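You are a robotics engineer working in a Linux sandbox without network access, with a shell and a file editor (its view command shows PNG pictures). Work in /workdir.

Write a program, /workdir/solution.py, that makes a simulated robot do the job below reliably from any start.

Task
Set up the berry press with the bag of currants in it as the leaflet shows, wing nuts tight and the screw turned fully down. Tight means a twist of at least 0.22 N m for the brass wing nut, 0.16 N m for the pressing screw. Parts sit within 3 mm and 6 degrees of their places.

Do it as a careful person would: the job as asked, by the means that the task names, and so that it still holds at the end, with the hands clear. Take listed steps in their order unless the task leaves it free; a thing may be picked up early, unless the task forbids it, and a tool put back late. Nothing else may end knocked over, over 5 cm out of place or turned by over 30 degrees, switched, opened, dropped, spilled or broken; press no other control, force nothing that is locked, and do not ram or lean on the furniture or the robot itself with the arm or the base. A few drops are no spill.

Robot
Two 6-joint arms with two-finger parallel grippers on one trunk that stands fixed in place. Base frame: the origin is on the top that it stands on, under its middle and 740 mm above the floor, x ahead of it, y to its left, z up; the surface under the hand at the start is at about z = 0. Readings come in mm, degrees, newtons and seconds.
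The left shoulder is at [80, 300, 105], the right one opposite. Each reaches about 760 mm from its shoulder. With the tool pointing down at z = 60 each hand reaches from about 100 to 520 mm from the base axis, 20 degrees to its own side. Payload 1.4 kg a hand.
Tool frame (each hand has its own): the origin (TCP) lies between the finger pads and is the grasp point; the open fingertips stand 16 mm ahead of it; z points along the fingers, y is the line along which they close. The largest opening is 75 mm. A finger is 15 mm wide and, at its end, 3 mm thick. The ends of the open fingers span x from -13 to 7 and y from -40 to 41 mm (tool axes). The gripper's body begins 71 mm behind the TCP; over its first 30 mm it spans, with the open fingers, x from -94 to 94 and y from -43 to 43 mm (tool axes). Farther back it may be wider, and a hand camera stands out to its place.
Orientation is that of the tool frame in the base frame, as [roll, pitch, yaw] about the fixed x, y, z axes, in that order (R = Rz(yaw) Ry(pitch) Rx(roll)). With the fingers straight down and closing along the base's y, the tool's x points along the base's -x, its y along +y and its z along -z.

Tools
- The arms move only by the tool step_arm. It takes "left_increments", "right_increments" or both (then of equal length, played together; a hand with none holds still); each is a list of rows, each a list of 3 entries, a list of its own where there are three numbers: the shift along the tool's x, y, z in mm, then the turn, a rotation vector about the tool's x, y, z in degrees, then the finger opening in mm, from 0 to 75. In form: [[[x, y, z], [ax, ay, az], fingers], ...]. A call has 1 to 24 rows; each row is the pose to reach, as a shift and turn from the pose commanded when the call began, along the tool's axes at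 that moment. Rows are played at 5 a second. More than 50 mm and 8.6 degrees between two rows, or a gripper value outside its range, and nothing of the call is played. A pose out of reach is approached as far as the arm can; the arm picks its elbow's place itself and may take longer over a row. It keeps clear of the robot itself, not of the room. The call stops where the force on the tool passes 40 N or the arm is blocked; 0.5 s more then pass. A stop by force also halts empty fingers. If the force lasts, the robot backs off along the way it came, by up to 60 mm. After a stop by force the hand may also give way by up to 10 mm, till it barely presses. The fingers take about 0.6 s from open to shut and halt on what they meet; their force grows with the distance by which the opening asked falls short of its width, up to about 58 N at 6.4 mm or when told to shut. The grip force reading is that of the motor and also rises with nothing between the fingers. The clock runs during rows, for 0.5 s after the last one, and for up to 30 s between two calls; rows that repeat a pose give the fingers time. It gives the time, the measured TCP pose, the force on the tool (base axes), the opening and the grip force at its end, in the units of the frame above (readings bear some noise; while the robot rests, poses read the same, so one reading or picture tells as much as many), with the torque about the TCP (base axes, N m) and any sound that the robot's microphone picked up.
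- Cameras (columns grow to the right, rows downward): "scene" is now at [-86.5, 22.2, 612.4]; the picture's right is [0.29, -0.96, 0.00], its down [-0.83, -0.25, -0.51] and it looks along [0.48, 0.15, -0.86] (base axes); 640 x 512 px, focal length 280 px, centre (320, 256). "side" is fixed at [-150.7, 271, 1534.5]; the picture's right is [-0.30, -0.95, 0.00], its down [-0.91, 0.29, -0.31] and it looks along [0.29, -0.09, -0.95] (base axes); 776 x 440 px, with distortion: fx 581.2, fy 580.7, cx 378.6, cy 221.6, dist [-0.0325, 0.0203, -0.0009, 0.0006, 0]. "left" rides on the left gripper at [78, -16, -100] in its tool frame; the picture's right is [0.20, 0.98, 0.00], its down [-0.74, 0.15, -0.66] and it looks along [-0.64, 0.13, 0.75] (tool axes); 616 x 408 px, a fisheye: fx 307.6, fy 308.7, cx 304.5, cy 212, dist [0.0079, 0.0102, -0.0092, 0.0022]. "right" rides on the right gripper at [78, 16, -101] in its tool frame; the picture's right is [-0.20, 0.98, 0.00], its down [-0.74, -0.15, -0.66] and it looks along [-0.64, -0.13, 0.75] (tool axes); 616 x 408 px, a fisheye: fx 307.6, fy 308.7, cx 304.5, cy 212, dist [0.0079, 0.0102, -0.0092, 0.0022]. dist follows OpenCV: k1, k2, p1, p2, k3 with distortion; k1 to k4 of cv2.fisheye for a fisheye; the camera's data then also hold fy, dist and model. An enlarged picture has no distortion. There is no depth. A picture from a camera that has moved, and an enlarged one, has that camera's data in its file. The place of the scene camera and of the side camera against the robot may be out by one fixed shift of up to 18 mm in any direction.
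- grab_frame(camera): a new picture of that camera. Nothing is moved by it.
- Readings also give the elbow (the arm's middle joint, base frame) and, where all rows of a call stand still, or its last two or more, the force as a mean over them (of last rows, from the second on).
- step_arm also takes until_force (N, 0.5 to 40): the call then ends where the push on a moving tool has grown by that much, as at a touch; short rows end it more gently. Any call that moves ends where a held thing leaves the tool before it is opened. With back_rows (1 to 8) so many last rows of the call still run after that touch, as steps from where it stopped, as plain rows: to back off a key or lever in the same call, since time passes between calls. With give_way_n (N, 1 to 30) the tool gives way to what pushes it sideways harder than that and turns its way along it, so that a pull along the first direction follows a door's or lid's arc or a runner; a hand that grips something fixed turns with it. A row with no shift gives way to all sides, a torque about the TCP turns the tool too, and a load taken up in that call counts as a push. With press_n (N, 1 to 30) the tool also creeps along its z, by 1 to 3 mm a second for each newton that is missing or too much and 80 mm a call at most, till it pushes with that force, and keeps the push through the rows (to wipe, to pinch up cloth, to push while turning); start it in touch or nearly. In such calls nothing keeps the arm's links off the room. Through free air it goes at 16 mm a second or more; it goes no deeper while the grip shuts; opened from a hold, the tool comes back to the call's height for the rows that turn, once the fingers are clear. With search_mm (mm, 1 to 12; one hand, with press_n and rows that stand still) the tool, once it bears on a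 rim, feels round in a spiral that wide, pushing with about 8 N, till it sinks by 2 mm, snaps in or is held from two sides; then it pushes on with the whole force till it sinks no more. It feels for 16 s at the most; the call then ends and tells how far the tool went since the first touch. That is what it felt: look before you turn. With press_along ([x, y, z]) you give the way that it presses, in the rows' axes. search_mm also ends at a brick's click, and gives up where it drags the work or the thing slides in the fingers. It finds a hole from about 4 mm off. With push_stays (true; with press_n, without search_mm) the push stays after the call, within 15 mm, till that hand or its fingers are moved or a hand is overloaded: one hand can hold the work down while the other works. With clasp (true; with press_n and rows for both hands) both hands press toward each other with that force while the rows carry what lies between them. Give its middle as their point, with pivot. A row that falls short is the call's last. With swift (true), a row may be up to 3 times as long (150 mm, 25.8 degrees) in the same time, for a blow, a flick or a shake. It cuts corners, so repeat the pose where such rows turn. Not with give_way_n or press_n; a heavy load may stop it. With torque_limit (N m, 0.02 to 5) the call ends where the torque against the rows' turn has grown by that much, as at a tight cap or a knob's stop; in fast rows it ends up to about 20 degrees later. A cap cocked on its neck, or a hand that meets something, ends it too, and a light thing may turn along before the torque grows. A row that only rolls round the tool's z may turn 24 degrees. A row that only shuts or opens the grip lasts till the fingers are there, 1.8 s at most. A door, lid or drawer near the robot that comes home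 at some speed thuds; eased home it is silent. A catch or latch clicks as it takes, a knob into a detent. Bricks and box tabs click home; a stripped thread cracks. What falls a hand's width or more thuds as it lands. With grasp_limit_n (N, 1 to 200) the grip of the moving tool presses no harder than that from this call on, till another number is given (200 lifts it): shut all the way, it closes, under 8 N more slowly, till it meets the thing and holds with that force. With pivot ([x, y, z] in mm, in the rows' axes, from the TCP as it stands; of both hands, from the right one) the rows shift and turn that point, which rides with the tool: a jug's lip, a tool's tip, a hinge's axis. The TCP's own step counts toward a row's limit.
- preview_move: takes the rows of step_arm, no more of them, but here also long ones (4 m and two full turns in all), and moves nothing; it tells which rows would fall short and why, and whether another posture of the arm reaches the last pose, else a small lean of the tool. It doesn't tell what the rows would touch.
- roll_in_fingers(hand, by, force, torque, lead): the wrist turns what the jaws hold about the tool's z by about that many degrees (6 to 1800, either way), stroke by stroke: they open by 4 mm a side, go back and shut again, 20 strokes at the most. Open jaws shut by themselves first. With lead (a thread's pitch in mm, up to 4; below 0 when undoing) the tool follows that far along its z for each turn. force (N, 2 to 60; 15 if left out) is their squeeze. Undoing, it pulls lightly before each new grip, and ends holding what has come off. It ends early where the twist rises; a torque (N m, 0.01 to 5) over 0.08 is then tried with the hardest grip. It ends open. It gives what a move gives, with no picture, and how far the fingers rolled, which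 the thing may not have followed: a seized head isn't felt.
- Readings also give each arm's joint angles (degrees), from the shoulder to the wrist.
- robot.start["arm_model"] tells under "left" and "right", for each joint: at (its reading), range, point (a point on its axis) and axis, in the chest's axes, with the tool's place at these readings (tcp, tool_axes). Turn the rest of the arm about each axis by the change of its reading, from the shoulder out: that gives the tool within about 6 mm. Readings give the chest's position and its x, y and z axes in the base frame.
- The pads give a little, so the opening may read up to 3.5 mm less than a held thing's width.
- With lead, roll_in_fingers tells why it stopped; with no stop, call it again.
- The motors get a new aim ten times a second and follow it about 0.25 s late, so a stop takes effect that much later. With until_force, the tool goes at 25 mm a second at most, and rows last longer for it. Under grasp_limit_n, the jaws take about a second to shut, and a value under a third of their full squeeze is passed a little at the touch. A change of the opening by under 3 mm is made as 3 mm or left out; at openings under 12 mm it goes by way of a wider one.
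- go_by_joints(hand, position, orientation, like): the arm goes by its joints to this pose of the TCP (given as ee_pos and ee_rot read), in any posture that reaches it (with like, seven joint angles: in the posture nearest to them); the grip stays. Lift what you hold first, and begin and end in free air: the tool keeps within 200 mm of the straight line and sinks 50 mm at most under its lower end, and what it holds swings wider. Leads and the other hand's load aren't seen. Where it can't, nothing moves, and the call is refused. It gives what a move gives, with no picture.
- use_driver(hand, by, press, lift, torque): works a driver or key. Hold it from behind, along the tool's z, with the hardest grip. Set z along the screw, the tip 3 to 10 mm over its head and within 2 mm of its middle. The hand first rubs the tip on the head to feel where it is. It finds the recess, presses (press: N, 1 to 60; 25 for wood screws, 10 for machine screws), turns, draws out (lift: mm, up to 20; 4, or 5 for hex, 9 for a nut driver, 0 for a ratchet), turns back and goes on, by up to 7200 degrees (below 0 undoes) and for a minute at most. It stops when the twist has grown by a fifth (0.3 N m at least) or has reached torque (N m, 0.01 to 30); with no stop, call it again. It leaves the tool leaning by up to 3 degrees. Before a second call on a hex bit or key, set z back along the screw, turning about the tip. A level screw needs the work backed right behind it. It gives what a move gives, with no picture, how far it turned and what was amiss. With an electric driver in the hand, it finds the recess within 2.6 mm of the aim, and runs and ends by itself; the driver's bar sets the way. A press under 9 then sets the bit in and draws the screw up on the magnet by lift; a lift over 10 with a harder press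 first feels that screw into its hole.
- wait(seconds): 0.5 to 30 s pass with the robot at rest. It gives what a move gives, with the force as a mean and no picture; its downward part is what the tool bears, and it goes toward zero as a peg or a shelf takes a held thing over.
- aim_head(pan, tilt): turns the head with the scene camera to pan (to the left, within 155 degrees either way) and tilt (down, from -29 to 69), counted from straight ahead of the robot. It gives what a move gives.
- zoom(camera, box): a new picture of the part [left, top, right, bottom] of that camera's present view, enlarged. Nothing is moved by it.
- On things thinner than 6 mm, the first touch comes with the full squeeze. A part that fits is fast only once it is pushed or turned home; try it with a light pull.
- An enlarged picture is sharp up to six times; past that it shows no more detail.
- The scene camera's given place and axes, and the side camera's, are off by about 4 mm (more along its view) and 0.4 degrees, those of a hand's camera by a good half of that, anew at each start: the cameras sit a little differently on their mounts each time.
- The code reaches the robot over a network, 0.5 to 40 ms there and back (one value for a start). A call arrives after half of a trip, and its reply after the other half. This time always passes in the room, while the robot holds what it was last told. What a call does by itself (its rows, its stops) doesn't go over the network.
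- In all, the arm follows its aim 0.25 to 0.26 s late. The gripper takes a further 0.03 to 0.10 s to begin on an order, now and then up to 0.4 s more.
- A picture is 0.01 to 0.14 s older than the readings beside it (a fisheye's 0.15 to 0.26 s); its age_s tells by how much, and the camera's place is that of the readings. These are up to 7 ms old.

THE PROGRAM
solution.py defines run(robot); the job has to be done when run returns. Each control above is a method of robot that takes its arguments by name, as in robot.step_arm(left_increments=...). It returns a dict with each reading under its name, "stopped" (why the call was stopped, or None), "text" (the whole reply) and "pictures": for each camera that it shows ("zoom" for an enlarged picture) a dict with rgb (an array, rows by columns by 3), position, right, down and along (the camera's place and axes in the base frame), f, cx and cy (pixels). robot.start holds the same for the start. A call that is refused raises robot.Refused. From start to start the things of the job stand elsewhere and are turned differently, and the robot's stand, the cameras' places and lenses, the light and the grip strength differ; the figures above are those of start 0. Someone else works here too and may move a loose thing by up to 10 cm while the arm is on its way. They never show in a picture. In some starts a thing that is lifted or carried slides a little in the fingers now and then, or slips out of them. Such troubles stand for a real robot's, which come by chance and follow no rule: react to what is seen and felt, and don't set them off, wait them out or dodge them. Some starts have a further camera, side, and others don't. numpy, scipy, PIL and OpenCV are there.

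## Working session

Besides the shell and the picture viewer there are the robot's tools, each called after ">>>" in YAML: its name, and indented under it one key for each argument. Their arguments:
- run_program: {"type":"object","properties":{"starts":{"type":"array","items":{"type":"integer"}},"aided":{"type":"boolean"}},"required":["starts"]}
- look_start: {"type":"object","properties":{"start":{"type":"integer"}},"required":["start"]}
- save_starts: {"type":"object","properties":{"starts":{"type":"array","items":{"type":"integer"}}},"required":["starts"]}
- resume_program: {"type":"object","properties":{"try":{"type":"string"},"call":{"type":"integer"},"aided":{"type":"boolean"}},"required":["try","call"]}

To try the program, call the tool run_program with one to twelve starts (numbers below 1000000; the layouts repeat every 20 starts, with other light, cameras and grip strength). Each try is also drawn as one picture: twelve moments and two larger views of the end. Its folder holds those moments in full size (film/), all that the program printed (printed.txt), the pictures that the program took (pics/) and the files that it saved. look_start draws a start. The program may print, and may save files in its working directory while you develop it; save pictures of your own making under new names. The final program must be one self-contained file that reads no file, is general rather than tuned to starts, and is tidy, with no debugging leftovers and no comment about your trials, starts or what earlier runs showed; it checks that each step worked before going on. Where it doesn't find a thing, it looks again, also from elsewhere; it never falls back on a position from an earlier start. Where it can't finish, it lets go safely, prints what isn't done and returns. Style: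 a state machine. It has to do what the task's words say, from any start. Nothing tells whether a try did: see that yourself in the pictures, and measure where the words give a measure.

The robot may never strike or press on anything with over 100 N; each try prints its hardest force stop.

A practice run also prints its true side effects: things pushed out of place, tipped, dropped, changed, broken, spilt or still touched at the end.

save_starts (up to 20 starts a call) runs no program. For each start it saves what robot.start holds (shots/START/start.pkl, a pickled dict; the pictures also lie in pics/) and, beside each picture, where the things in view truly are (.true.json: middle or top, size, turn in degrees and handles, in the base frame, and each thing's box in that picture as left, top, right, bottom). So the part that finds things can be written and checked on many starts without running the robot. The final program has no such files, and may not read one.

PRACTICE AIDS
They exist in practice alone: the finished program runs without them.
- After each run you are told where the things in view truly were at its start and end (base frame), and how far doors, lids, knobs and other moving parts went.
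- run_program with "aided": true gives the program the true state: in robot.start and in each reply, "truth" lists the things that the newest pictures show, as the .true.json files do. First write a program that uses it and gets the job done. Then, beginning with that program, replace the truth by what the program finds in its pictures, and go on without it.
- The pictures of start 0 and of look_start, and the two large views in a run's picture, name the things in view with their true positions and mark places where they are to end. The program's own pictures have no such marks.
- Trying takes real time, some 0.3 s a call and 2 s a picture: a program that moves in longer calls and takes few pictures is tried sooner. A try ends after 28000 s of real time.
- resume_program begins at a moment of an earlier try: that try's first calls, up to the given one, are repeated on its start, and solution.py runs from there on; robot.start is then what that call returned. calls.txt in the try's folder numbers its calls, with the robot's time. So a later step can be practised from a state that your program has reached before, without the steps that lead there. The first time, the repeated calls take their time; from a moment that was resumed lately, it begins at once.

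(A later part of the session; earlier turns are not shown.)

```bash
cd /workdir/dev; cat src/e_planner.py src/g_eyes.py
```

```text
# ---------------------------------------------------------------------------------- planning

WIDE_OPEN = 75
TRAVEL_CLEARANCE = 12
LEANS = (-24, -12, 0, 8, 16, 24, 32, 40, 48, 56)


def park_joints(hand):
    return np.array([125 * SIDE[hand], 20, 75, 45, 0, 0.0])


@dataclass(frozen=True, eq=False)
class Grasp:
    """A way to hold a thing. The frame lies in the thing where the pads meet it, with y the closing line."""
    frame: np.ndarray
    lean: float
    width: float
    opening: float
    cost: float = 0
    round: bool = False

    @cached_property
    def tool(self):
        """The tool's pose in the thing's axes. However it leans, the fingertips end in the frame's xy plane."""
        angle = np.radians(self.lean)
        lowest = 2.5 * np.cos(angle) + (10 * np.sin(angle) if angle > 0 else -7 * np.sin(angle))
        return self.frame @ shift(z=lowest) @ turn(Y, -self.lean) @ DOWN @ shift(1, 0, 2.5 - FINGERTIP)


@cache
def grasps_of(kind):
    """The grasps of a kind of thing, but for those that its symmetry adds."""
    def family(frame, width, spare, cost=0, leans=LEANS, is_round=False):
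        return [Grasp(frame, lean, width, min(width + 2 * spare, WIDE_OPEN), cost + (lean / 32) ** 2, is_round)
                for lean in leans]

    across, both_ways = turn(Z, 90), turn(Z, [90, -90])
    if kind == "grid":
        grasps = family(shift(z=4) @ across, 10.6, 7)
        for way in both_ways:
            grasps += family(shift(23, 0, 7) @ way, 56.7, 7, 0.6) + family(shift(37.5, 0, 7) @ way, 27.7, 7, 0.8)
        return grasps
    if kind == "half":
        return [grasp for stave in (-2.5, -1.5, -0.5, 0.5, 1.5, 2.5) for way in both_ways for grasp in
                family(turn(Z, 22.26 * stave) @ shift(56.2, 0, 79.5) @ way, 6.4, 8, 0.15 * stave ** 2)]
    if kind == "pin":
        return family(shift(z=70), 14.8, 7, is_round=True)
    if kind == "bag":
        return family(shift(z=58), 17, 10, is_round=True)
    if kind == "disc":
        return family(shift(z=11), 35.6, 8, is_round=True)
    if kind == "yoke":
        return [grasp for skew in (-28, -14, 0, 14, 28) for grasp in
                family(shift(z=3) @ turn(Z, 90 + skew), 33.8, 9, (skew / 28) ** 2, is_round=True)]
    if kind == "nut":
        return [grasp for skew in (-24, 0, 24) for grasp in
                family(shift(z=2) @ turn(Z, skew), 21, 9, (skew / 24) ** 2, is_round=True)]
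    return (family(shift(z=71), 23.8, 8, is_round=True)
            + family(shift(z=40) @ across @ turn(Y, -90) @ shift(z=-5), 13.4, 8, 0.5, (-40, -32, -24, -16), True))


def symmetries(kind):
    return turn(Z, np.arange(0, 360, kind.period or 15))


class Room:
    """What one arm has to keep clear of: the things, the mast, the table, itself and the other arm, parked."""
    FAR = 25

    def __init__(self, belief, hand, without=()):
        self.belief, self.hand = belief, hand
        clouds = [MAST.cloud(8)]
        for name in belief.places:
            if name not in without and belief.places[name].parent not in SIDE:
                shape = kind_of(name).shape
                clouds.append(apply(belief.pose(name), shape.cloud(3 if shape.radius < 170 else 8)))
        other, = set(SIDE) - {hand}
        centres, radii = balls_at(other, WIDE_OPEN, belief.frames(other, park_joints(other)))
        around = ball(1, HERE)[0][::4]
        clouds.append((centres[:, None] + radii[:, None, None] * around)[radii > 9].reshape(-1, 3))
        self.tree = cKDTree(np.vstack(clouds), balanced_tree=False, compact_nodes=False)

    def clearance(self, joints, gap, load=None):
        """The room that is left at each row of joints, beyond a margin that grows from fingertip to elbow."""
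        frames = self.belief.frames(self.hand, joints)
        centres, radii = balls_at(self.hand, gap, frames)
        radii = radii + np.minimum(0.25 * radii, 6)
        if load is not None:
            centres = np.concatenate([centres, apply(frames[-1], load)], 1)
            radii = np.r_[radii, np.full(len(load), 3)]
        room = centres[..., 2] - radii + 2
        for group in (radii < 8, (radii >= 8) & (radii < 30), radii >= 30):
            distance = self.tree.query(centres[:, group], distance_upper_bound=radii[group].max() + self.FAR)[0]
            room[:, group] = np.minimum(room[:, group], distance - radii[group])
        column, wrist = slice(0, 8), slice(17, None, 2)
        own = norm(centres[:, column, None] - centres[:, None, wrist]) - radii[column, None] - radii[wrist]
        return np.minimum(np.minimum(room[:, 3:].min(1), own.min((1, 2))), self.FAR)

    def along(self, paths, counts, gap, load):
        """The least clearance on each path, tested so many times on each of its legs."""
        joints = np.concatenate([np.linspace(paths[:, k], paths[:, k + 1], count + 1, axis=1)[:, 1:]
                                 for k, count in enumerate(counts)], 1)
        return self.clearance(joints.reshape(-1, 6), gap, load).reshape(len(paths), -1).min(1)

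    def escape(self, joints, gap, load):
        """Waypoints that lead up out of a tight place, and the clearance at the last."""
        random = np.random.default_rng(0)
        path, room = [joints], self.clearance(joints[None], gap, load)[0]
        while room < 1.5 * TRAVEL_CLEARANCE and len(path) < 9:
            tool = self.belief.frames(self.hand, path[-1])[-1]
            middle = shift(*(tool[:3, 3] if load is None else apply(tool, load).mean(0)))
            steps = random.normal(size=(90, 6)) * (8, 8, 5, 5, 5, 5) * random.uniform(0, 1, (90, 1)) + (0, 0, 22, 0, 0, 0)
            ends = self.belief.joints_for(self.hand, middle @ twist(steps) @ inv(middle) @ tool)
            ends = ends[joint_room(ends) > min(joint_room(path[-1]), 4)]
            if not len(ends):
                break
            rooms = self.clearance(ends, gap, load)
            best = np.argsort(-rooms - 0.4 * np.minimum(joint_room(ends), 20) + 0.15 * norm(ends - path[-1]))[:20]
            legs = np.stack([np.tile(path[-1], (len(best), 1)), ends[best]], 1)
            best = best[self.along(legs, [6], gap, load) > min(room - 0.7, 5)]
            if not len(best):
                break
            path.append(ends[best[0]])
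            room = rooms[best[0]]
        return path, room

    def route(self, goal, gap, load=None):
        """A way from where the arm is to the goal, as waypoints that lead out, across and in. Else None."""
        out, first = self.escape(self.belief.joints[self.hand], gap, load)
        back, last = self.escape(goal, gap, load)
        start, end, needed = out[-1], back[-1], min(first - 1, last - 1, TRAVEL_CLEARANCE)
        random = np.random.default_rng(0)
        count = 900
        shares = np.stack([random.uniform(-0.3, 0.4, count), random.uniform(0.6, 1.3, count)], 1).clip(0, 1)
        size = random.uniform(0, 1, (count, 1, 1))
        detours = random.normal((0, -18, 0, -8, 0, 0), (9, 12, 16, 18, 6, 6), (count, 2, 6)) * size * 1.6
        detours[0] = 0
        vias = np.clip(start + shares[..., None] * (end - start) + detours, LOWEST + (8, 50, 35, 4, 8, 3), HIGHEST - 3)
        paths = np.concatenate([np.tile(start, (count, 1, 1)), vias, np.tile(end, (count, 1, 1))], 1)
        tips = links(HERE, paths)[-1][..., :3, 3]
        paths = paths[np.argsort((norm(np.diff(paths, axis=1)) + 0.15 * norm(np.diff(tips, axis=1))).sum(1))]
        for batch in np.split(paths, np.r_[1, 20:count:40]):
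            for path in batch[self.along(batch, (3, 5, 3), gap, load) >= needed]:
                if self.along(path[None], (norm(np.diff(path, axis=0)) / 1.2).astype(int) + 1, gap, load)[0] >= needed:
                    return out[1:], list(path[1:]), back[-2::-1]
        return None


def joint_cost(joints):
    """How awkward a run of postures is; infinite where one is out of reach."""
    room = joint_room(joints).min(-1)
    strain = np.nan_to_num((joints[..., 4] / 70) ** 2 + (joints[..., 5] / 140) ** 2).mean(-1)
    return np.where(room > 3, strain + np.maximum(1 - room / 14, 0) ** 2 * 3, np.inf)


def back_off(tool, distance):
    """The tool drawn back along its fingers and upward."""
    way = (0, 0, 1) - tool[..., :3, 2]
    return shift(*np.moveaxis(way / norm(way)[..., None] * distance, -1, 0)) @ tool


HOVER = 40


def stances(belief, hand, tracks, grasps, room=None):
    """The cost of holding a thing along each track, a run of its poses ending at rest, with each grasp."""
    tools = tracks[:, None] @ np.array([grasp.tool for grasp in grasps])[None, :, None]
    rest = tools[:, :, -1:]
    joints = belief.joints_for(hand, np.concatenate([tools, back_off(rest, HOVER / 2), back_off(rest, HOVER)], 2))
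    costs = joint_cost(joints)
    costs[rest[:, :, 0, 2, 2] > -0.15] = np.inf
    if room is None:
        return costs
    checked = np.full(costs.shape, np.inf)
    for column, grasp in enumerate(grasps):
        rows = np.argsort(costs[:, column])[:10]
        rows = rows[np.isfinite(costs[rows, column])]
        if len(rows):
            held, empty = joints[rows, column, :-3], joints[rows, column, -3:]
            clearance = np.minimum(room.clearance(held.reshape(-1, 6), grasp.width).reshape(len(rows), -1).min(1),
                                   room.clearance(empty.reshape(-1, 6), grasp.opening).reshape(len(rows), -1).min(1))
            checked[rows, column] = np.where(clearance > 0, costs[rows, column] + 3 / (1 + clearance), np.inf)
    return checked


@dataclass
class Move:
    """One carrying of a thing: the turn that names its pose for the grasp, and the track to its new place."""
    hand: str
    grasp: Grasp
    symmetry: np.ndarray
    track: np.ndarray
    cost: float
    final: bool = True


def raised(poses, heights):
    """Tracks that come straight down on to each of the poses."""
    return shift(z=heights) @ poses[:, None]


def plan_move(belief, name, tracks, lift, rests, banned=()):
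    """The best next move of a thing toward one of the tracks: straight there, or to a place to regrasp it."""
    kind, grasps = kind_of(name), grasps_of(name.split()[0])
    own = np.array([grasp.cost for grasp in grasps])
    turns = symmetries(kind)
    rooms = {hand: Room(belief, hand, [name]) for hand in SIDE}
    starts = raised(belief.pose(name) @ turns, [lift, 0])
    picks = {hand: stances(belief, hand, starts, grasps, rooms[hand]) + own for hand in SIDE}
    for hand, grasp in banned:
        picks[hand][:, [other is grasp for other in grasps]] += 2

    def best(hand, tracks, places):
        totals = picks[hand].min(0) + places.min(0)
        column = totals.argmin()
        return Move(hand, grasps[column], turns[picks[hand][:, column].argmin()],
                    tracks[places[:, column].argmin()], totals[column])

    places = {hand: stances(belief, hand, tracks, grasps, rooms[hand]) for hand in SIDE}
    choice = min((best(hand, tracks, places[hand]) for hand in SIDE), key=lambda move: move.cost)
    if choice.cost > 5.5 and len(rests):
        stops = np.array([raised(rest @ turns, [lift, 0]) for rest in rests])
        rough = {hand: stances(belief, hand, stops.reshape(-1, 2, 4, 4), grasps).reshape(len(rests), len(turns), -1).min(1)
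                 for hand in SIDE}
        first = np.min([rough[hand] + picks[hand].min(0) for hand in SIDE], (0, 2))
        second = np.min([rough[hand] + own + places[hand].min(0) for hand in SIDE], (0, 2))
        for stop in stops[np.argsort(first + second)[:5]]:
            there = {hand: stances(belief, hand, stop, grasps, rooms[hand]) for hand in SIDE}
            move = min((best(hand, stop, there[hand]) for hand in SIDE), key=lambda move: move.cost)
            onward = min((there[hand].min(0) + own + places[hand].min(0)).min() for hand in SIDE)
            move.cost, move.final = 2.5 + 0.5 * move.cost + onward, False
            choice = min(choice, move, key=lambda move: move.cost)
    return choice if np.isfinite(choice.cost) else None


def free_spots(belief, name):
    """Poses in which a thing could be set down on a clear part of the table."""
    kind, press = kind_of(name), belief.pose("press")
    others = [apply(belief.pose(other), kind_of(other).shape.cloud(8))[:, :2] for other in belief.places if other != name]
    spots = np.array(list(itertools.product(range(120, 500, 50), range(-550, 551, 50))))
    spots = spots[abs(spots[:, 1] - press[1, 3]) < 500]
    clear = cKDTree(np.vstack(others + [MAST.cloud(8)[:, :2]])).query(spots)[0] > kind.shape.radius + 22
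    spots = spots[clear][np.argsort(norm(spots[clear] - (250, 0)))[:24]]
    yaws = turn(Z, np.arange(0, kind.period or 1, 30))
    return (shift(*spots.T)[:, None] @ yaws @ centred(kind, 0)).reshape(-1, 4, 4)


def viewpoints(belief, hand, point, distance, wrist):
    """Joints from which a hand's camera looks at a point, the nearest to these two wrist angles first."""
    grid = np.array(list(itertools.product(range(0, 360, 15), range(0, 71, 10), range(-120, 121, 20)))).T
    aim = camera_mount(hand) + distance * np.array([-0.5, 0, 0.866])
    tools = shift(*point) @ turn(Z, grid[0]) @ turn(Y, -grid[1]) @ DOWN @ turn(Z, grid[2]) @ shift(*-aim)
    steep = apply(tools, [camera_mount(hand)])[:, 0, 2] > point[2] + 0.7 * distance
    joints = belief.joints_for(hand, tools[steep])
    joints = joints[joint_room(joints) > 6]
    joints = joints[np.argsort(norm(joints[:, 4:] - wrist) + 0.2 * norm(joints - belief.joints[hand]))[:80]]
    return joints[Room(belief, hand).clearance(joints, WIDE_OPEN) >= Room.FAR] if len(joints) else joints



# ---------------------------------------------------------------------------------- seeing

GOOD_MATCH, SURE_MATCH = 0.42, 0.55


def model_noise(shape, pose):
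    """The covariance of a body's twist that the flaws of its model leave, most along the line of sight."""
    sight = shape.centre - inv(pose)[:3, 3]
    noise = np.diag([0.2 ** 2] * 3 + [np.degrees(0.15 / shape.radius) ** 2] * 3)
    noise[:3, :3] += np.outer(sight, sight) * (0.15 / shape.radius) ** 2
    lever = np.eye(6)
    lever[:3, 3:] = np.radians(np.cross(np.eye(3), shape.centre))
    return lever @ noise @ lever.T


def on_top(name, spread, turned):
    """The sigmas of a thing that can slide on what it stands on."""
    return np.array([spread, spread, 0, 0, 0, turned if kind_of(name).period else 0])


class Eyes:
    """Finds and measures things in pictures, and tells the belief."""

    def __init__(self, rig):
        self.rig, self.belief = rig, rig.belief

    def cover(self, picture, but=None):
        """A test for points, in the camera's axes, that the robot or a thing hides."""
        eye = inv(self.belief.eye(picture))
        bodies = [(kind_of(name).shape, eye @ self.belief.pose(name)) for name in self.belief.places if name != but]
        bodies += [(gripper_shape(round(self.rig.gap[hand])), eye @ self.belief.pose(hand)) for hand in SIDE]
        bodies.append((MAST, eye))
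        centres, radii = [], []
        for hand in SIDE:
            points, sizes = balls_at(hand, 0, self.belief.frames(hand))
            thick = sizes > (40 if hand == picture.camera else 14.5)
            centres.append(apply(eye, points[thick]))
            radii.append(sizes[thick])
        return lambda points: hidden(points, bodies) | behind_balls(points, np.vstack(centres), np.concatenate(radii))

    def match(self, picture, name):
        """The best fit of a thing near where it is expected, with what the filter needs to use it."""
        pose, slopes = self.belief.linearise(
            lambda state: inv(self.belief.eye(picture, state)) @ self.belief.pose(name, state))
        shape = kind_of(name).shape
        noise = model_noise(shape, pose)
        covariance = slopes @ self.belief.covariance @ slopes.T + noise
        return Fit(picture, shape, pose, covariance, self.cover(picture, name)).best(), pose, slopes, noise

    def measure(self, picture, name, doubt=None, least=GOOD_MATCH):
        """Refine a thing's place from a picture. With doubt, it may have moved that much. Says if it was seen."""
        before = self.belief.covariance.copy()
        if doubt is not None:
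            self.belief.loosen(name, doubt)
        found, pose, slopes, noise = self.match(picture, name)
        if found is None or found.quality < least:
            self.belief.covariance = before
            return False
        noise = noise + np.linalg.inv(found.information + 1e-4 * np.eye(6))
        self.belief.observe(slopes, untwist(inv(pose) @ found.pose), noise)
        return True

    def glance(self, name, doubt=None, least=GOOD_MATCH):
        """Measure a thing in a close-up of the scene camera."""
        picture = self.rig.close_up(self.belief.middle(name), kind_of(name).shape.radius + 25)
        return self.measure(picture, name, doubt, least)

    def top_view(self, picture, centre, reach, margin=180):
        return TopView(picture, self.belief.eye(picture), self.cover(picture), centre, reach, margin)

    def identify(self, name, views):
        """Place a thing where it best matches the views of the table. Says if it was found."""
        kind = kind_of(name)
        candidates = [(score, pose, view.picture) for view in views
                      for rest in range(len(kind.rests)) for score, pose in view.search(kind, rest) if score > 0.3]
        matches = []
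        self.belief.places.pop(name, None)
        others = cKDTree(np.vstack([apply(self.belief.pose(other), kind_of(other).shape.cloud(3)) for other in self.belief.places]))
        candidates = [candidate for candidate in sorted(candidates, key=lambda candidate: -candidate[0])[:40]
                      if (others.query(apply(candidate[1], kind.shape.cloud(7)), distance_upper_bound=5)[0] < 5).mean() < 0.2]
        for score, pose, picture in candidates[:5]:
            self.belief.put(name, "table", pose, on_top(name, 5, 5))
            found = self.match(picture, name)[0]
            if found and found.quality >= SURE_MATCH:
                matches.append((score + found.quality, pose, picture))
        if not matches:
            self.belief.places.pop(name, None)
            return False
        _, pose, picture = max(matches, key=lambda match: match[0])
        self.belief.put(name, "table", pose, on_top(name, 5, 5))
        self.measure(picture, name)
        for view in views:
            body = (kind.shape, inv(self.belief.eye(view.picture)) @ self.belief.pose(name))
            view.hide(lambda points: hidden(points, [body]))
        if name == "holder":
            self.look_into_holder()
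        return True

    def stand_in_holder(self, name, hole, yaw=0):
        self.belief.put(name, "holder", hole @ shift(z=HOLDER_FLOOR) @ turn(Z, yaw),
                        (0.4, 0.4, 0.3, 1.5, 1.5, 12 if kind_of(name).period else 0), hole @ shift(z=HOLDER_TOP / 2))

    def look_into_holder(self):
        """Find the pins in their holes, and the screw if it stands in its own."""
        picture = self.rig.close_up(self.belief.middle("holder") + (0, 0, 20), 100)
        for name, hole in zip(("pin 1", "pin 2"), PIN_HOLES):
            self.stand_in_holder(name, hole)
        qualities = {}
        for yaw in range(0, 180, 30):
            self.stand_in_holder("screw", SCREW_HOLE, yaw)
            found = self.match(picture, "screw")[0]
            qualities[yaw] = found.quality if found else 0
        self.stand_in_holder("screw", SCREW_HOLE, max(qualities, key=qualities.get))
        if not self.measure(picture, "screw", least=SURE_MATCH):
            del self.belief.places["screw"]
        for name in ("holder", "pin 1", "pin 2"):
            self.measure(picture, name)

    def table_views(self):
        return [self.top_view(self.rig.close_up((x, y, 20), 230), (x, y), 150)
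                for y in range(600, -601, -300) for x in (190, 490)]

    def survey(self):
        """Set the scene camera right by the arms' feet, then find the things on the table."""
        for hand in SIDE:
            self.belief.put("foot " + hand, "table", shift(*shoulder(hand)[:2, 3]), np.zeros(6))
            self.glance("foot " + hand)
        views = [self.top_view(self.rig.close_up((700, y, 60), 420), (800, y), 300, 500) for y in (-300, 300)]
        for name in ("leaflet", "basin"):
            self.identify(name, views)
        views = self.table_views()
        for name in ("press", "holder", "half 1", "half 2", "bag", "disc", "yoke", "grid", "screw", "nut 1", "nut 2"):
            if name not in self.belief.places:
                self.identify(name, views)
```

```bash
cd /workdir/dev; cat x_dev.py x_exp.py build.py lg tr offl.py t5.py; ls ../runs | tail -20
```

```text
# ======================= development hooks
import pickle as _pk, time as _tm, glob as _gl, os as _os, sys as _sys, types as _ty, traceback as _tb, json as _js
np.set_printoptions(precision=1,suppress=True,linewidth=200)
_CFG=_js.load(open('/workdir/dev/cfg.json'))
_LOG=open('log.txt','w',buffering=1); _S={'n':0,'t':0.,'pic':0}
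def log(*a): print(f"[{_S['n']} {_S['t']:.0f}]",*a,file=_LOG)
def _f(v): return ' '.join(f'{x:.1f}' for x in v)
class _Proxy:
    def __init__(s,r): s._r=r; s.start=r.start; s.Refused=r.Refused
    def __getattr__(s,k):
        def call(**a):
            r=getattr(s._r,k)(**a); _S['n']+=1
            _S['t']=r.get('time',_S['t'])
            if r.get('truth'): _S['truth']=r['truth']
            if k not in('grab_frame','zoom','aim_head'):
                h=a.get('hand') or ('left' if 'left_increments' in a else 'right'); rows=a.get(h+'_increments')
                opt=' '.join(f'{x}={np.round(y,2) if not isinstance(y,str) else y}' for x,y in a.items() if not x.endswith('increments'))
                extra=[l for l in r['text'].split('\n') if l and not l.startswith(('left_','right_','time','chest','head','left joints allow','right joints allow'))]
                log('  >',k,h[0],(f'{len(rows)}r {_f(rows[-1][0])} | {_f(rows[-1][1])} g{rows[-1][2]:.0f}' if rows else ''),opt or '','@',_f(r[h+'_ee_pos']),'F',_f(r[h+'_ft_force']),'M',' '.join(f'{x:.2f}' for x in r[h+'_moment']),'gap',r[h+'_finger_gap'],r[h+'_grasp_force'],(r['stopped'] or '')[:130],' / '.join(l for l in extra if not l.startswith(('stopped in','stops so far')))[:300])
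            return r
        return call
def _draw(eyes,pic,name,tag):
    b=eyes.belief; im=pic.rgb.copy()
    if name in b.places:
        T=inv(b.eye(pic))@b.pose(name); f=Fit(pic,kind_of(name).shape,T,np.zeros((6,6)),eyes.cover(pic,name))
        for u,v in f.trace(T)[1].round().astype(int): im[v,u]=(0,255,255)
    _os.makedirs('ov',exist_ok=True); cv2.imwrite(f"ov/{_S['n']:04d}_{name.replace(' ','')}_{tag}.jpg",im[:,:,::-1],[1,92])
_m0,_me0=Eyes.match,Eyes.measure
def _match(s,p,n):
    r=_m0(s,p,n); _S['m']=r; return r
def _measure(s,p,n,*a,**k):
    ok=_me0(s,p,n,*a,**k); f,pose=_S['m'][:2]; b=s.belief; par=b.places[n].parent
    c=shift(*kind_of(n).shape.centre)
    log('    see',p.camera[0],n,'OK' if ok else 'NO',f'q{f.quality:.2f} n{f.points} inn {_f(untwist(inv(pose@c)@f.pose@c))}' if f else '',f'| on {par} {_f(b.value(n))}',f"| press {_f(untwist(b.relative(n,'press')))}" if 'press' in b.places and n!='press' and norm(b.relative(n,'press')[:2,3])<125 else f'| at {_f(b.pose(n)[:3,3])}')
    if _CFG.get('draw'): _draw(s,p,n,'ok' if ok else 'no')
    return ok
Eyes.match,Eyes.measure=_match,_measure
class _P(_pk.Pickler):
    def persistent_id(s,o):
        if isinstance(o,_Proxy): return 'robot'
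        if isinstance(o,type) and globals().get(o.__name__) is o and o.__module__==__name__: return 'c:'+o.__name__
class _U(_pk.Unpickler):
    def persistent_load(s,i): return s.robot if i=='robot' else globals()[i[2:]]
def _save(job,state):
    _os.makedirs('st',exist_ok=True); rig=job.rig; reply=rig.reply; rig.reply={k:v for k,v in reply.items() if k!='pictures'}
    view=rig.view; v=Picture.__new__(Picture); v.__dict__.update({k:x for k,x in view.__dict__.items() if k not in('image','edges')}); v.rgb=None; rig.view=v
    with open(f"st/{_S['n']:04d}_{_S['t']:.2f}_{state}.pkl",'wb') as f: _P(f).dump(job)
    rig.reply,rig.view=reply,view
def _wrap_state(name):
    f0=getattr(Job,name)
    def f(s,*a):
        if not a and not _S.get('depth'):
            if _S.get('saved')!=_S['n']: _save(s,name); _S['saved']=_S['n']
            m=s.move
            log('==',name,'|',STEPS[len(s.done)].title if len(s.done)<len(STEPS) else 'END',s.name,(f'{m.hand} lean {m.grasp.lean} w{m.grasp.width} cost {m.cost:.1f} final {m.final}' if m and name=='approach' else ''),f'wall {_tm.time()-_S["w"]:.0f}')
            if name=='plan' and len(s.done)>=_CFG.get('stop',99): return None
        try: return f0(s,*a)
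        except Trouble as e: log('!! Trouble',e); raise
    f.__name__=name; setattr(Job,name,f)
for _n in _CFG['states']:
    if hasattr(Job,_n): _wrap_state(_n)
def run(robot):
    _S['w']=_tm.time(); r=_Proxy(robot); t=robot.start['time']; _S['t']=t
    try:
        if t<0.5: job=Job(r); job.run()
        else:
            start=_os.getcwd().split('_start')[-1].split('_')[0]; best=None
            for f in sorted(_gl.glob(f'/workdir/runs/*_start{start}/st/*.pkl')+_gl.glob(f'/workdir/runs/*_start{start}_*/st/*.pkl')):
                n,tt,state=_os.path.basename(f)[:-4].split('_',2)
                if abs(float(tt)-t)<0.35:
                    u=_U(open(f,'rb')); u.robot=r; j=u.load()
                    d=sum(norm(j.rig.read[h][:3,3]-robot.start[h+'_ee_pos']) for h in SIDE if h+'_ee_pos' in robot.start)+abs(float(tt)-t)
                    if best is None or d<=best[0]: best=(d,f,j,int(n),state)
            d,f,job,_S['n'],state=best; log('resumed',f,d); state=_CFG.get('state') or state
            for k,v in _CFG.get('set',{}).items(): job.__dict__.setdefault(k,eval(v))
            job.begin=getattr(job,state) if hasattr(job,state) else _ty.MethodType(globals()[state],job); b=job.begin; del job.begin
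            Job.begin=lambda s:b(); job.run()
    except Exception as e: log(_tb.format_exc()); print(repr(e)[:200])
    print('done',list(job.done),f"sim {_S['t']:.0f} wall {_tm.time()-_S['w']:.0f} calls {_S['n']}")
def exp(s):
    r=s.rig; b=s.belief; h=s.hand; rng=np.random.default_rng(1)
    r.nudge(h,(0,0,12)); q0=solve(shoulder(h),r.aim[h]); log('q0',q0); R=[]
    def go(qs,tag):
        r.play(h,links(shoulder(h),np.array(qs))[-1]); R.append((tag,np.array(qs),b.joints[h].copy(),r.read[h].copy(),r.aim[h].copy()))
    sg=np.array([1,1,1,-1,1,1])
    for k in range(24): q=q0+rng.normal(0,.3,6); go([q,q],'plain')
    for a in (.4,1.):
        for k in range(10): q=q0+rng.normal(0,.3,6); go([q-a*sg,q-a*sg,q-a*sg/2,q,q],f'side{a}')
    for k in range(10): q=q0+rng.normal(0,.3,6); go([q+.8*sg,q+.8*sg,q+.4*sg,q,q],'other')
    for k in range(10): q=q0+rng.normal(0,.3,6); go([q-.8*sg,q+.5*sg,q-.3*sg,q+.15*sg,q-.05*sg,q,q],'dither')
    for k in range(10): q=q0+rng.normal(0,.3,6); go([q-sg*f for f in (.8,.7,.55,.4,.28,.18,.1,.05,.02,0,0)],'slow')
    _pk.dump((h,R),open('R.pkl','wb'))
import glob,sys
src=''.join(open(f).read() for f in sorted(glob.glob('/workdir/dev/src/*.py')))
open('/workdir/dev/sol.py','w').write(src)
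if len(sys.argv)>1:
    extra=''.join('\n'+open('/workdir/dev/'+f).read() for f in sys.argv[1:] if f!='final')
    open('/workdir/solution.py','w').write(src+extra)
#!/bin/bash
# lg run from to [grep -v pattern]
awk -v a=$2 -v b=$3 '{n=substr($1,2)+0} n>=a && n<=b' /workdir/runs/$1/log.txt | grep -vE "${4:-ZZZZ}" | sed 's/> step_arm />/; s/  */ /g; s/| -*0.0 -*0.0 -*0.0 g/g/; s/stopped in row/STOP/; s/the force on the tool changed by as much as was asked.*/force/; s/ | on [a-z]* [-0-9. ]*|/ |/' | cut -c1-${W:-200}
#!/bin/bash
# compact trace: tr run from to name-regex
awk -v a=$2 -v b=$3 '{n=substr($1,2)+0} n>=a && n<=b' /workdir/runs/$1/log.txt | grep -E "see . ($4)|  > |==|!!" | sed 's/> step_arm />/; s/  */ /g; s/| -*0.0 -*0.0 -*0.0 g/g/; s/ M .* gap/ gap/; s/stopped in row \([0-9]*\) ([a-z ]*): the force on the tool changed.*/STOP\1/; s/ wall.*//; s/see \(.\) \(.*\) \(OK\|NO\) \(q[0-9.]*\).*| \(press\|at\)/=> \1 \2 \3 \4/; s/ @ [-0-9. ]* F/ F/' | awk '/=>/{sub(/^\[[0-9 ]*\]/,""); printf "%s",$0; next}{printf "\n%s",$0}' | cut -c1-${W:-220}; echo
from sol import *
import sol,pickle,time,json,glob
from sheet import sheet
np.set_printoptions(precision=2,suppress=True,linewidth=170)
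def truth(s):
    th={}
    for f in glob.glob(f'/workdir/shots/{s%20}/pics/*.true.json'):
        for t in json.load(open(f))['things']: th[(t['name'],tuple(t['centre']))]=t
    out={}
    for t in th.values():
        n=t['name']; k=[k for k in('holder','grid','half','pin','bag','disc','yoke','nut','screw','leaflet','basin') if k in n][0]
        c=t['centre']; T=shift(c[0],c[1])@turn(Z,t['yaw'])
        if k in('grid','yoke'): T=T@turn(Z,90)
        if k=='half': T=T@turn(Z,180)@shift(-26.5)
        if k=='pin': T=T@shift(z=6)
        if k=='screw': T=T@KINDS['screw'].rests[0]@shift(z=-43) if t['tilt']>45 else T@shift(z=6)
        if k=='screw' and t['tilt']>45: T[2,3]=6.6
        if k=='leaflet': T=T@turn(Z,90)@shift(-96)
        if k in('half','pin','nut'): k+=' 2' if k+' 1' in out else ' 1'
        out[k]=T
    return out
class FakeRig:
    def __init__(s,b): s.belief=b; s.gap={h:75 for h in SIDE}
def mkpic(d):
    p=Picture.__new__(Picture); p.__dict__.update(d); p.camera='scene'; return p
def draw(eyes,pic,names=None,scale=1):
    b=eyes.belief; im=cv2.resize(pic.rgb,None,fx=scale,fy=scale,interpolation=cv2.INTER_CUBIC).copy()
    for n in names or b.places:
        T=inv(b.eye(pic))@b.pose(n); f=Fit(pic,kind_of(n).shape,T,np.zeros((6,6)),eyes.cover(pic,n))
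        for u,v in ((f.trace(T)[1]+.5)*scale-.5).round().astype(int): im[v,u]=(0,255,255)
    return im
def load(s):
    L=pickle.load(open(f'/workdir/runs/006_start{s}/log.pkl','rb'))[:-1]
    b=Belief(); b.joints=L[0][2]; return b,Eyes(FakeRig(b)),{t:mkpic(d) for t,d,_ in L}
STARTS=[0,1,2,3,4,6,7,8,10,13,15,17]
import os
class _U(pickle.Unpickler):
    def persistent_load(s,i): return None if i=='robot' else getattr(sol,i[2:])
def state(run,n=None):
    fs=sorted(glob.glob(f'/workdir/runs/{run}/st/*.pkl')); fs=[f for f in fs if n is None or int(os.path.basename(f)[:4])<=n]
    return _U(open(fs[-1],'rb')).load()
def picture(run,n):
    f=glob.glob(f'/workdir/runs/{run}/pics/{n:03d}_*.json')[0]; d=json.load(open(f)); d['rgb']=cv2.imread(f[:-4]+'png')[:,:,::-1].copy()
    c=f[:-5].split('_')[-1]; return Picture('scene' if c=='zoom' else c,d)
from offl import *
import sys
PR={0:(350,150),1:(300,-100),2:(350,250),3:(350,50),4:(350,200),5:(350,-50),6:(350,150),7:(350,-250),8:(350,250),9:(350,50),10:(350,-50),11:(300,0),12:(350,50),13:(350,-50),14:(350,50),15:(350,-150),16:(350,-50),17:(350,200),18:(350,200),19:(350,-50)}
def world(s):
    b=Belief(); b.joints={h:park_joints(h) for h in SIDE}
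    for n,T in truth(s).items(): b.put(n,'table',T,np.zeros(6))
    b.put('press','table',shift(*PR[s]),np.zeros(6)); return b
if __name__=='__main__':
  for s in map(int,sys.argv[1:]):
    b=world(s); t0=time.time(); out=[]
    for step,n in zip(STEPS,PARTS):
        if n not in b.places: out.append(n+' ?'); continue
        tr=b.pose('press')@step.tracks; k=n.split()[0]; txt=''
        for it in range(3):
            rests=[] if k=='pin' else (b.pose('holder')@SCREW_HOLE@shift(z=6)@turn(Z,np.arange(0,180,20)) if k=='screw' else free_spots(b,n))
            m=plan_move(b,n,tr,LIFTS[k],rests)
            if m is None: txt+='NONE'; break
            txt+=f"{m.hand[0]}{m.grasp.lean}"+(f"w{m.grasp.width:.0f}" if k in('grid','screw') else '')+f"({m.cost:.1f})"
            h=m.hand; b.joints[h]=b.joints_for(h,shift(z=LIFTS[k])@b.pose(n)@m.symmetry@m.grasp.tool); t1=time.time()
            r=Room(b,h,[n]).route(b.joints_for(h,m.track[0]@m.grasp.tool),m.grasp.width,apply(inv(m.grasp.tool),kind_of(n).shape.cloud(7)))
            txt+='[NOWAY]' if r is None else f"[{len(r[0])},{len(r[2])},z{b.frames(h,np.array(r[1]))[-1][:,2,3].max():.0f}]"
            b.joints[h]=park_joints(h)
            if m.final: break
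            b.put(n,'table',m.track[-1],np.zeros(6)); txt+='>'
        b.put(n,'table',b.pose('press')@step.seat,np.zeros(6)); out.append(k[:2]+':'+txt)
    print(s,' '.join(out),round(time.time()-t0),flush=True)
006_start10
006_start13
006_start15
006_start17
006_start2
006_start3
006_start4
006_start6
006_start7
006_start8
007_start0
007_start10
007_start3
008_start0
009_start0
009_start10
009_start3
009_start7
010_start0
011_start3
```

```bash
cd /workdir; ls runs/009_start7 runs/009_start7/film runs/009_start7/st | head -120; ls start0/pics; cat start0/pics/000_scene.true.json 2>/dev/null | head -c 3000
```

```text
runs/009_start7:
calls.txt
film
film.png
log.txt
ov
pics
printed.txt
solution.py
st

runs/009_start7/film:
00_0s.png
01_15s.png
02_23s.png
03_45s.png
04_66s.png
05_95s.png
06_116s.png
07_148s.png
08_177s.png
09_224s.png
10_268s.png
11_323s.png

runs/009_start7/st:
0033_26.90_calibrate.pkl
0056_80.80_plan.pkl
0061_97.00_grasp.pkl
0069_104.00_carry.pkl
0071_110.10_fit.pkl
0081_116.50_release.pkl
0085_120.40_plan.pkl
0087_124.80_grasp.pkl
0094_131.40_carry.pkl
0097_141.00_fit.pkl
0109_148.70_release.pkl
0112_151.30_plan.pkl
0114_155.30_grasp.pkl
0121_161.20_carry.pkl
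0123_168.00_fit.pkl
0141_179.70_release.pkl
0144_182.30_plan.pkl
0146_186.10_grasp.pkl
0154_193.30_carry.pkl
0156_198.00_fit.pkl
0162_204.90_release.pkl
0166_208.80_plan.pkl
0168_212.10_grasp.pkl
0175_218.40_carry.pkl
0177_223.80_fit.pkl
0189_233.90_release.pkl
0192_237.00_plan.pkl
0194_241.30_grasp.pkl
0201_247.90_carry.pkl
0203_253.00_fit.pkl
0215_264.40_release.pkl
0219_269.10_plan.pkl
0221_273.40_grasp.pkl
0228_279.50_carry.pkl
0230_284.40_fit.pkl
0238_291.10_release.pkl
0242_294.90_plan.pkl
0244_298.80_grasp.pkl
0252_306.60_carry.pkl
0254_312.00_fit.pkl
0264_319.30_release.pkl
0268_322.90_plan.pkl
000_left.json
000_left.png
000_right.json
000_right.png
000_scene.json
000_scene.png
000_side.json
000_side.png
```

View /workdir/start0/pics/000_scene.png

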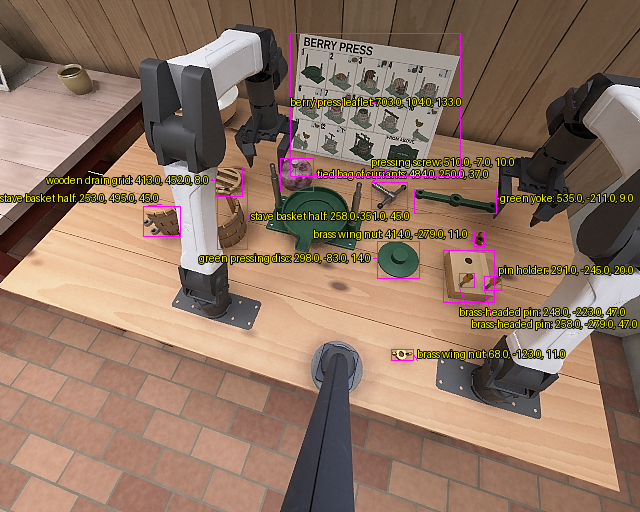

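View /workdir/runs/009_start7/film.png

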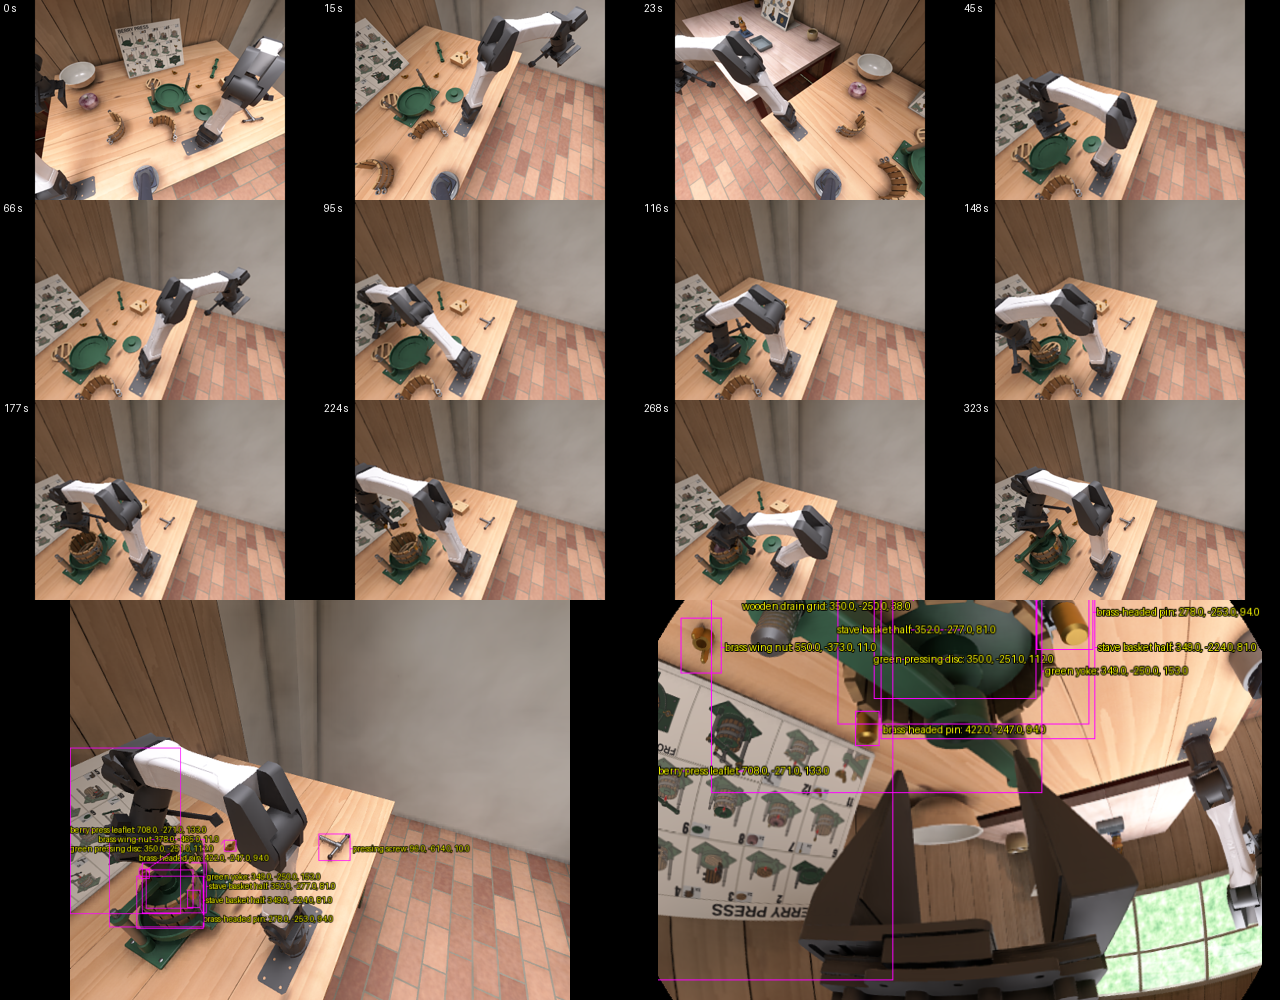

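```bash
cd /workdir; ls pics | head -30; ls runs/001*/pics runs/002*/pics 2>/dev/null | head -40; cd dev; ./lg 009_start7 242 268
```

```text
runs/002_start0/pics:
000_left.json
000_left.png
000_right.json
000_right.png
000_scene.json
000_scene.png
000_side.json
000_side.png
001_zoom.json
001_zoom.png
002_zoom.json
002_zoom.png
003_zoom.json
003_zoom.png
004_zoom.json
004_zoom.png
005_zoom.json
005_zoom.png
006_zoom.json
006_zoom.png
007_zoom.json
007_zoom.png
008_zoom.json
008_zoom.png
009_zoom.json
009_zoom.png
010_zoom.json
010_zoom.png
011_zoom.json
011_zoom.png
[242 295] see r disc OK q0.69 n247 inn -3.9 0.5 -0.7 -0.5 -1.6 -0.8 | press -1.5 -1.6 100.1 -0.2 -1.6 17.3
[242 295] see r press OK q0.81 n311 inn 0.4 -0.0 -0.2 -0.0 -0.0 0.1 | at 349.3 -249.6 0.0
[242 295] see r half 2 OK q0.76 n393 inn 0.3 -0.2 -0.0 -0.0 -0.3 0.0 | press 0.3 0.4 36.0 -0.0 -0.0 92.5
[242 295] see r half 1 OK q0.80 n407 inn -0.1 -0.2 0.4 -0.1 0.1 -0.0 | press 0.7 -0.6 36.0 -0.0 -0.2 -87.7
[242 295] == plan | yoke disc wall 422
[242 295] == approach | yoke yoke right lean 32 w33.8 cost 3.9 final True wall 422
[243 299] >r 15r -7.2 -423.4 117.8 | 36.6 -12.7 82.3 g52 @ 493.2 -652.4 62.7 F -6.5 3.6 -2.5 M 0.01 0.00 0.05 gap 51.8 0.0 
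[244 299] see r yoke OK q0.76 n222 inn 1.6 2.1 -0.3 0.4 -0.9 0.4 | at 496.1 -671.1 0.0
[244 299] == grasp | yoke yoke wall 426
[245 301] >r 5r 8.7 0.1 27.6 | 0.4 -0.1 -0.0 g52 @ 494.6 -658.7 32.3 F 4.4 -2.7 1.1 M 0.05 0.00 0.03 gap 51.8 0.1 
[246 301] see r yoke OK q0.71 n224 inn 1.6 -0.3 -1.0 0.0 -0.6 -0.3 | at 495.7 -671.4 0.0
[247 302] >r 3r 2.6 -0.7 14.6 | 0.1 -0.0 -0.1 g52 @ 494.4 -664.9 18.5 F 1.0 -1.5 1.0 M 0.00 0.05 -0.03 gap 51.8 0.1 
[248 302] see r yoke OK q0.76 n202 inn 0.5 0.2 1.4 -0.1 0.1 -0.1 | at 495.6 -671.5 0.0
[249 303] >r 2r -0.8 0.7 -1.2 | -0.1 0.1 -0.2 g52 @ 496.8 -665.8 20.5 F -6.1 3.6 -0.9 M 0.01 -0.03 -0.05 gap 51.8 0.1 
[250 305] >r 3r 0.0 0.0 0.0 g0 grasp_limit_n=40 @ 496.7 -665.1 18.3 F 3.0 -1.1 0.3 M 0.10 0.22 0.04 gap 31.4 33.4 
[251 307] >r 4r -13.2 -0.4 -21.2 g0 @ 491.6 -661.0 39.4 F 6.9 -4.3 -3.3 M 0.02 0.10 -0.03 gap 31.4 33.7 
[252 307] see r yoke OK q0.73 n173 inn 0.2 -2.2 0.9 0.2 -0.9 -5.0 | at 489.9 -665.8 21.9
[252 307] == carry | yoke yoke wall 436
[253 312] >r 24r 281.5 -35.5 -365.8 | -73.1 1.4 -119.1 g0 @ 345.6 -259.3 200.1 F -1.3 0.0 -5.9 M -0.06 0.02 -0.05 gap 31.4 33.3 
[254 312] see r yoke OK q0.73 n175 inn -2.6 -1.2 -0.0 -0.2 0.6 -0.6 | press -1.7 -6.1 183.7 -2.4 -0.1 -1.9
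[254 312] see r press OK q0.94 n69 inn 0.7 -0.7 0.2 -0.4 0.5 0.2 | at 349.3 -249.6 0.0
[254 312] == fit | yoke yoke wall 445
[255 313] >r 3r -2.8 -0.3 5.8 | -2.1 -1.8 -1.0 g0 @ 348.3 -254.2 196.3 F -1.4 1.0 -5.4 M -0.06 0.02 -0.03 gap 31.4 33.4 
[256 313] see r yoke OK q0.74 n177 inn -0.8 -0.1 0.8 -0.0 0.0 -0.1 | press -0.1 -0.2 180.5 -0.3 0.3 0.3
[256 313] see r press OK q0.93 n51 inn 0.7 0.3 -0.0 0.1 0.0 0.3 | at 349.3 -249.6 0.0
[257 314] >r 2r 0.1 -0.0 0.4 | 0.3 -0.4 0.1 g0 @ 349.2 -254.7 195.6 F 2.8 0.3 -3.0 M -0.03 0.05 0.01 gap 31.4 33.4 
[258 314] see r yoke OK q0.74 n178 inn -0.6 0.4 -0.1 0.1 0.1 0.1 | press 0.7 -0.4 179.4 0.0 0.2 0.2
[258 314] see r press OK q0.94 n47 inn 0.5 1.5 -0.1 -0.7 -0.0 -0.2 | at 349.3 -249.6 0.0
[259 315] >r 2r -0.3 0.8 -0.1 | 0.2 -0.1 0.0 g0 @ 348.3 -254.5 195.0 F 2.0 -1.0 -4.9 M -0.06 0.01 0.00 gap 31.4 33.9 
[260 315] see r yoke OK q0.74 n172 inn -0.5 0.1 0.1 -0.1 0.0 -0.1 | press -0.5 -0.3 179.0 -0.0 0.3 0.2
[260 315] see r press OK q0.92 n47 inn 0.6 1.1 0.2 -0.4 0.3 0.3 | at 349.3 -249.6 0.0
[261 316] >r 2r -0.9 -0.1 -0.6 | 0.2 -0.1 -0.0 g0 @ 348.1 -253.6 196.1 F 3.0 -1.3 -3.6 M -0.10 0.01 0.05 gap 31.4 32.7 
[262 316] see r yoke OK q0.73 n174 inn -0.3 -0.1 0.3 0.0 0.1 0.1 | press -0.6 0.5 180.2 -0.0 -0.2 0.1
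[262 316] see r press OK q0.90 n53 inn 0.1 2.2 0.8 -1.3 0.5 0.2 | at 349.3 -249.6 0.0
[263 319] >r 11r 19.6 -2.3 30.2 g0 until_force=10 @ 348.2 -253.7 160.3 F 2.4 -1.3 1.8 M -0.18 0.02 -0.02 gap 31.4 33.3 
[264 319] see r yoke OK q0.73 n158 inn -0.6 -0.3 0.2 0.0 0.2 0.1 | press -0.3 -0.1 144.4 -0.0 0.2 -0.2
[264 319] see r press OK q0.83 n40 inn -0.4 -0.4 0.2 -0.0 -0.1 -0.3 | at 349.3 -249.6 0.0
[264 319] == release | yoke yoke wall 459
[265 320] >r 3r 7.4 -1.6 4.9 | 0.8 2.0 0.1 g0 @ 347.5 -253.0 159.1 F -1.1 -3.7 11.0 M 0.15 0.16 0.11 gap 31.4 33.5 
[266 321] >r 1r -0.0 0.0 0.0 g52 @ 350.4 -253.4 156.7 F -0.2 -1.5 1.4 M 0.03 0.07 0.01 gap 52.2 0.0 
[267 323] >r 5r -10.2 1.6 -38.5 | -0.1 -0.0 0.0 g52 @ 345.7 -262.9 195.7 F -2.0 0.2 -1.3 M 0.00 0.00 -0.04 gap 52.2 0.0 
[268 323] see r yoke OK q0.73 n183 inn -3.0 -1.2 -0.3 -0.4 -1.4 -0.1 | press 0.1 -0.6 143.6 -0.3 -1.2 -0.1
[268 323] see r press OK q0.84 n33 inn -0.5 -0.6 1.2 0.3 0.4 -0.4 | at 349.3 -249.6 0.0
[268 323] == plan | left nut yoke wall 463
```

```bash
cd /workdir; python3 - <<'E'
import cv2,glob,numpy as np
fs=sorted(glob.glob('runs/002_start0/pics/*zoom.png'))
print(len(fs),[cv2.imread(f).shape for f in fs[:3]])
ims=[cv2.resize(cv2.imread(f),(320,256)) for f in fs[:20]]
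while len(ims)%5: ims.append(ims[0]*0)
cv2.imwrite('m.png',np.vstack([np.hstack(ims[i:i+5]) for i in range(0,len(ims),5)]))
E
```

```text
11 [(512, 640, 3), (512, 640, 3), (512, 640, 3)]
```

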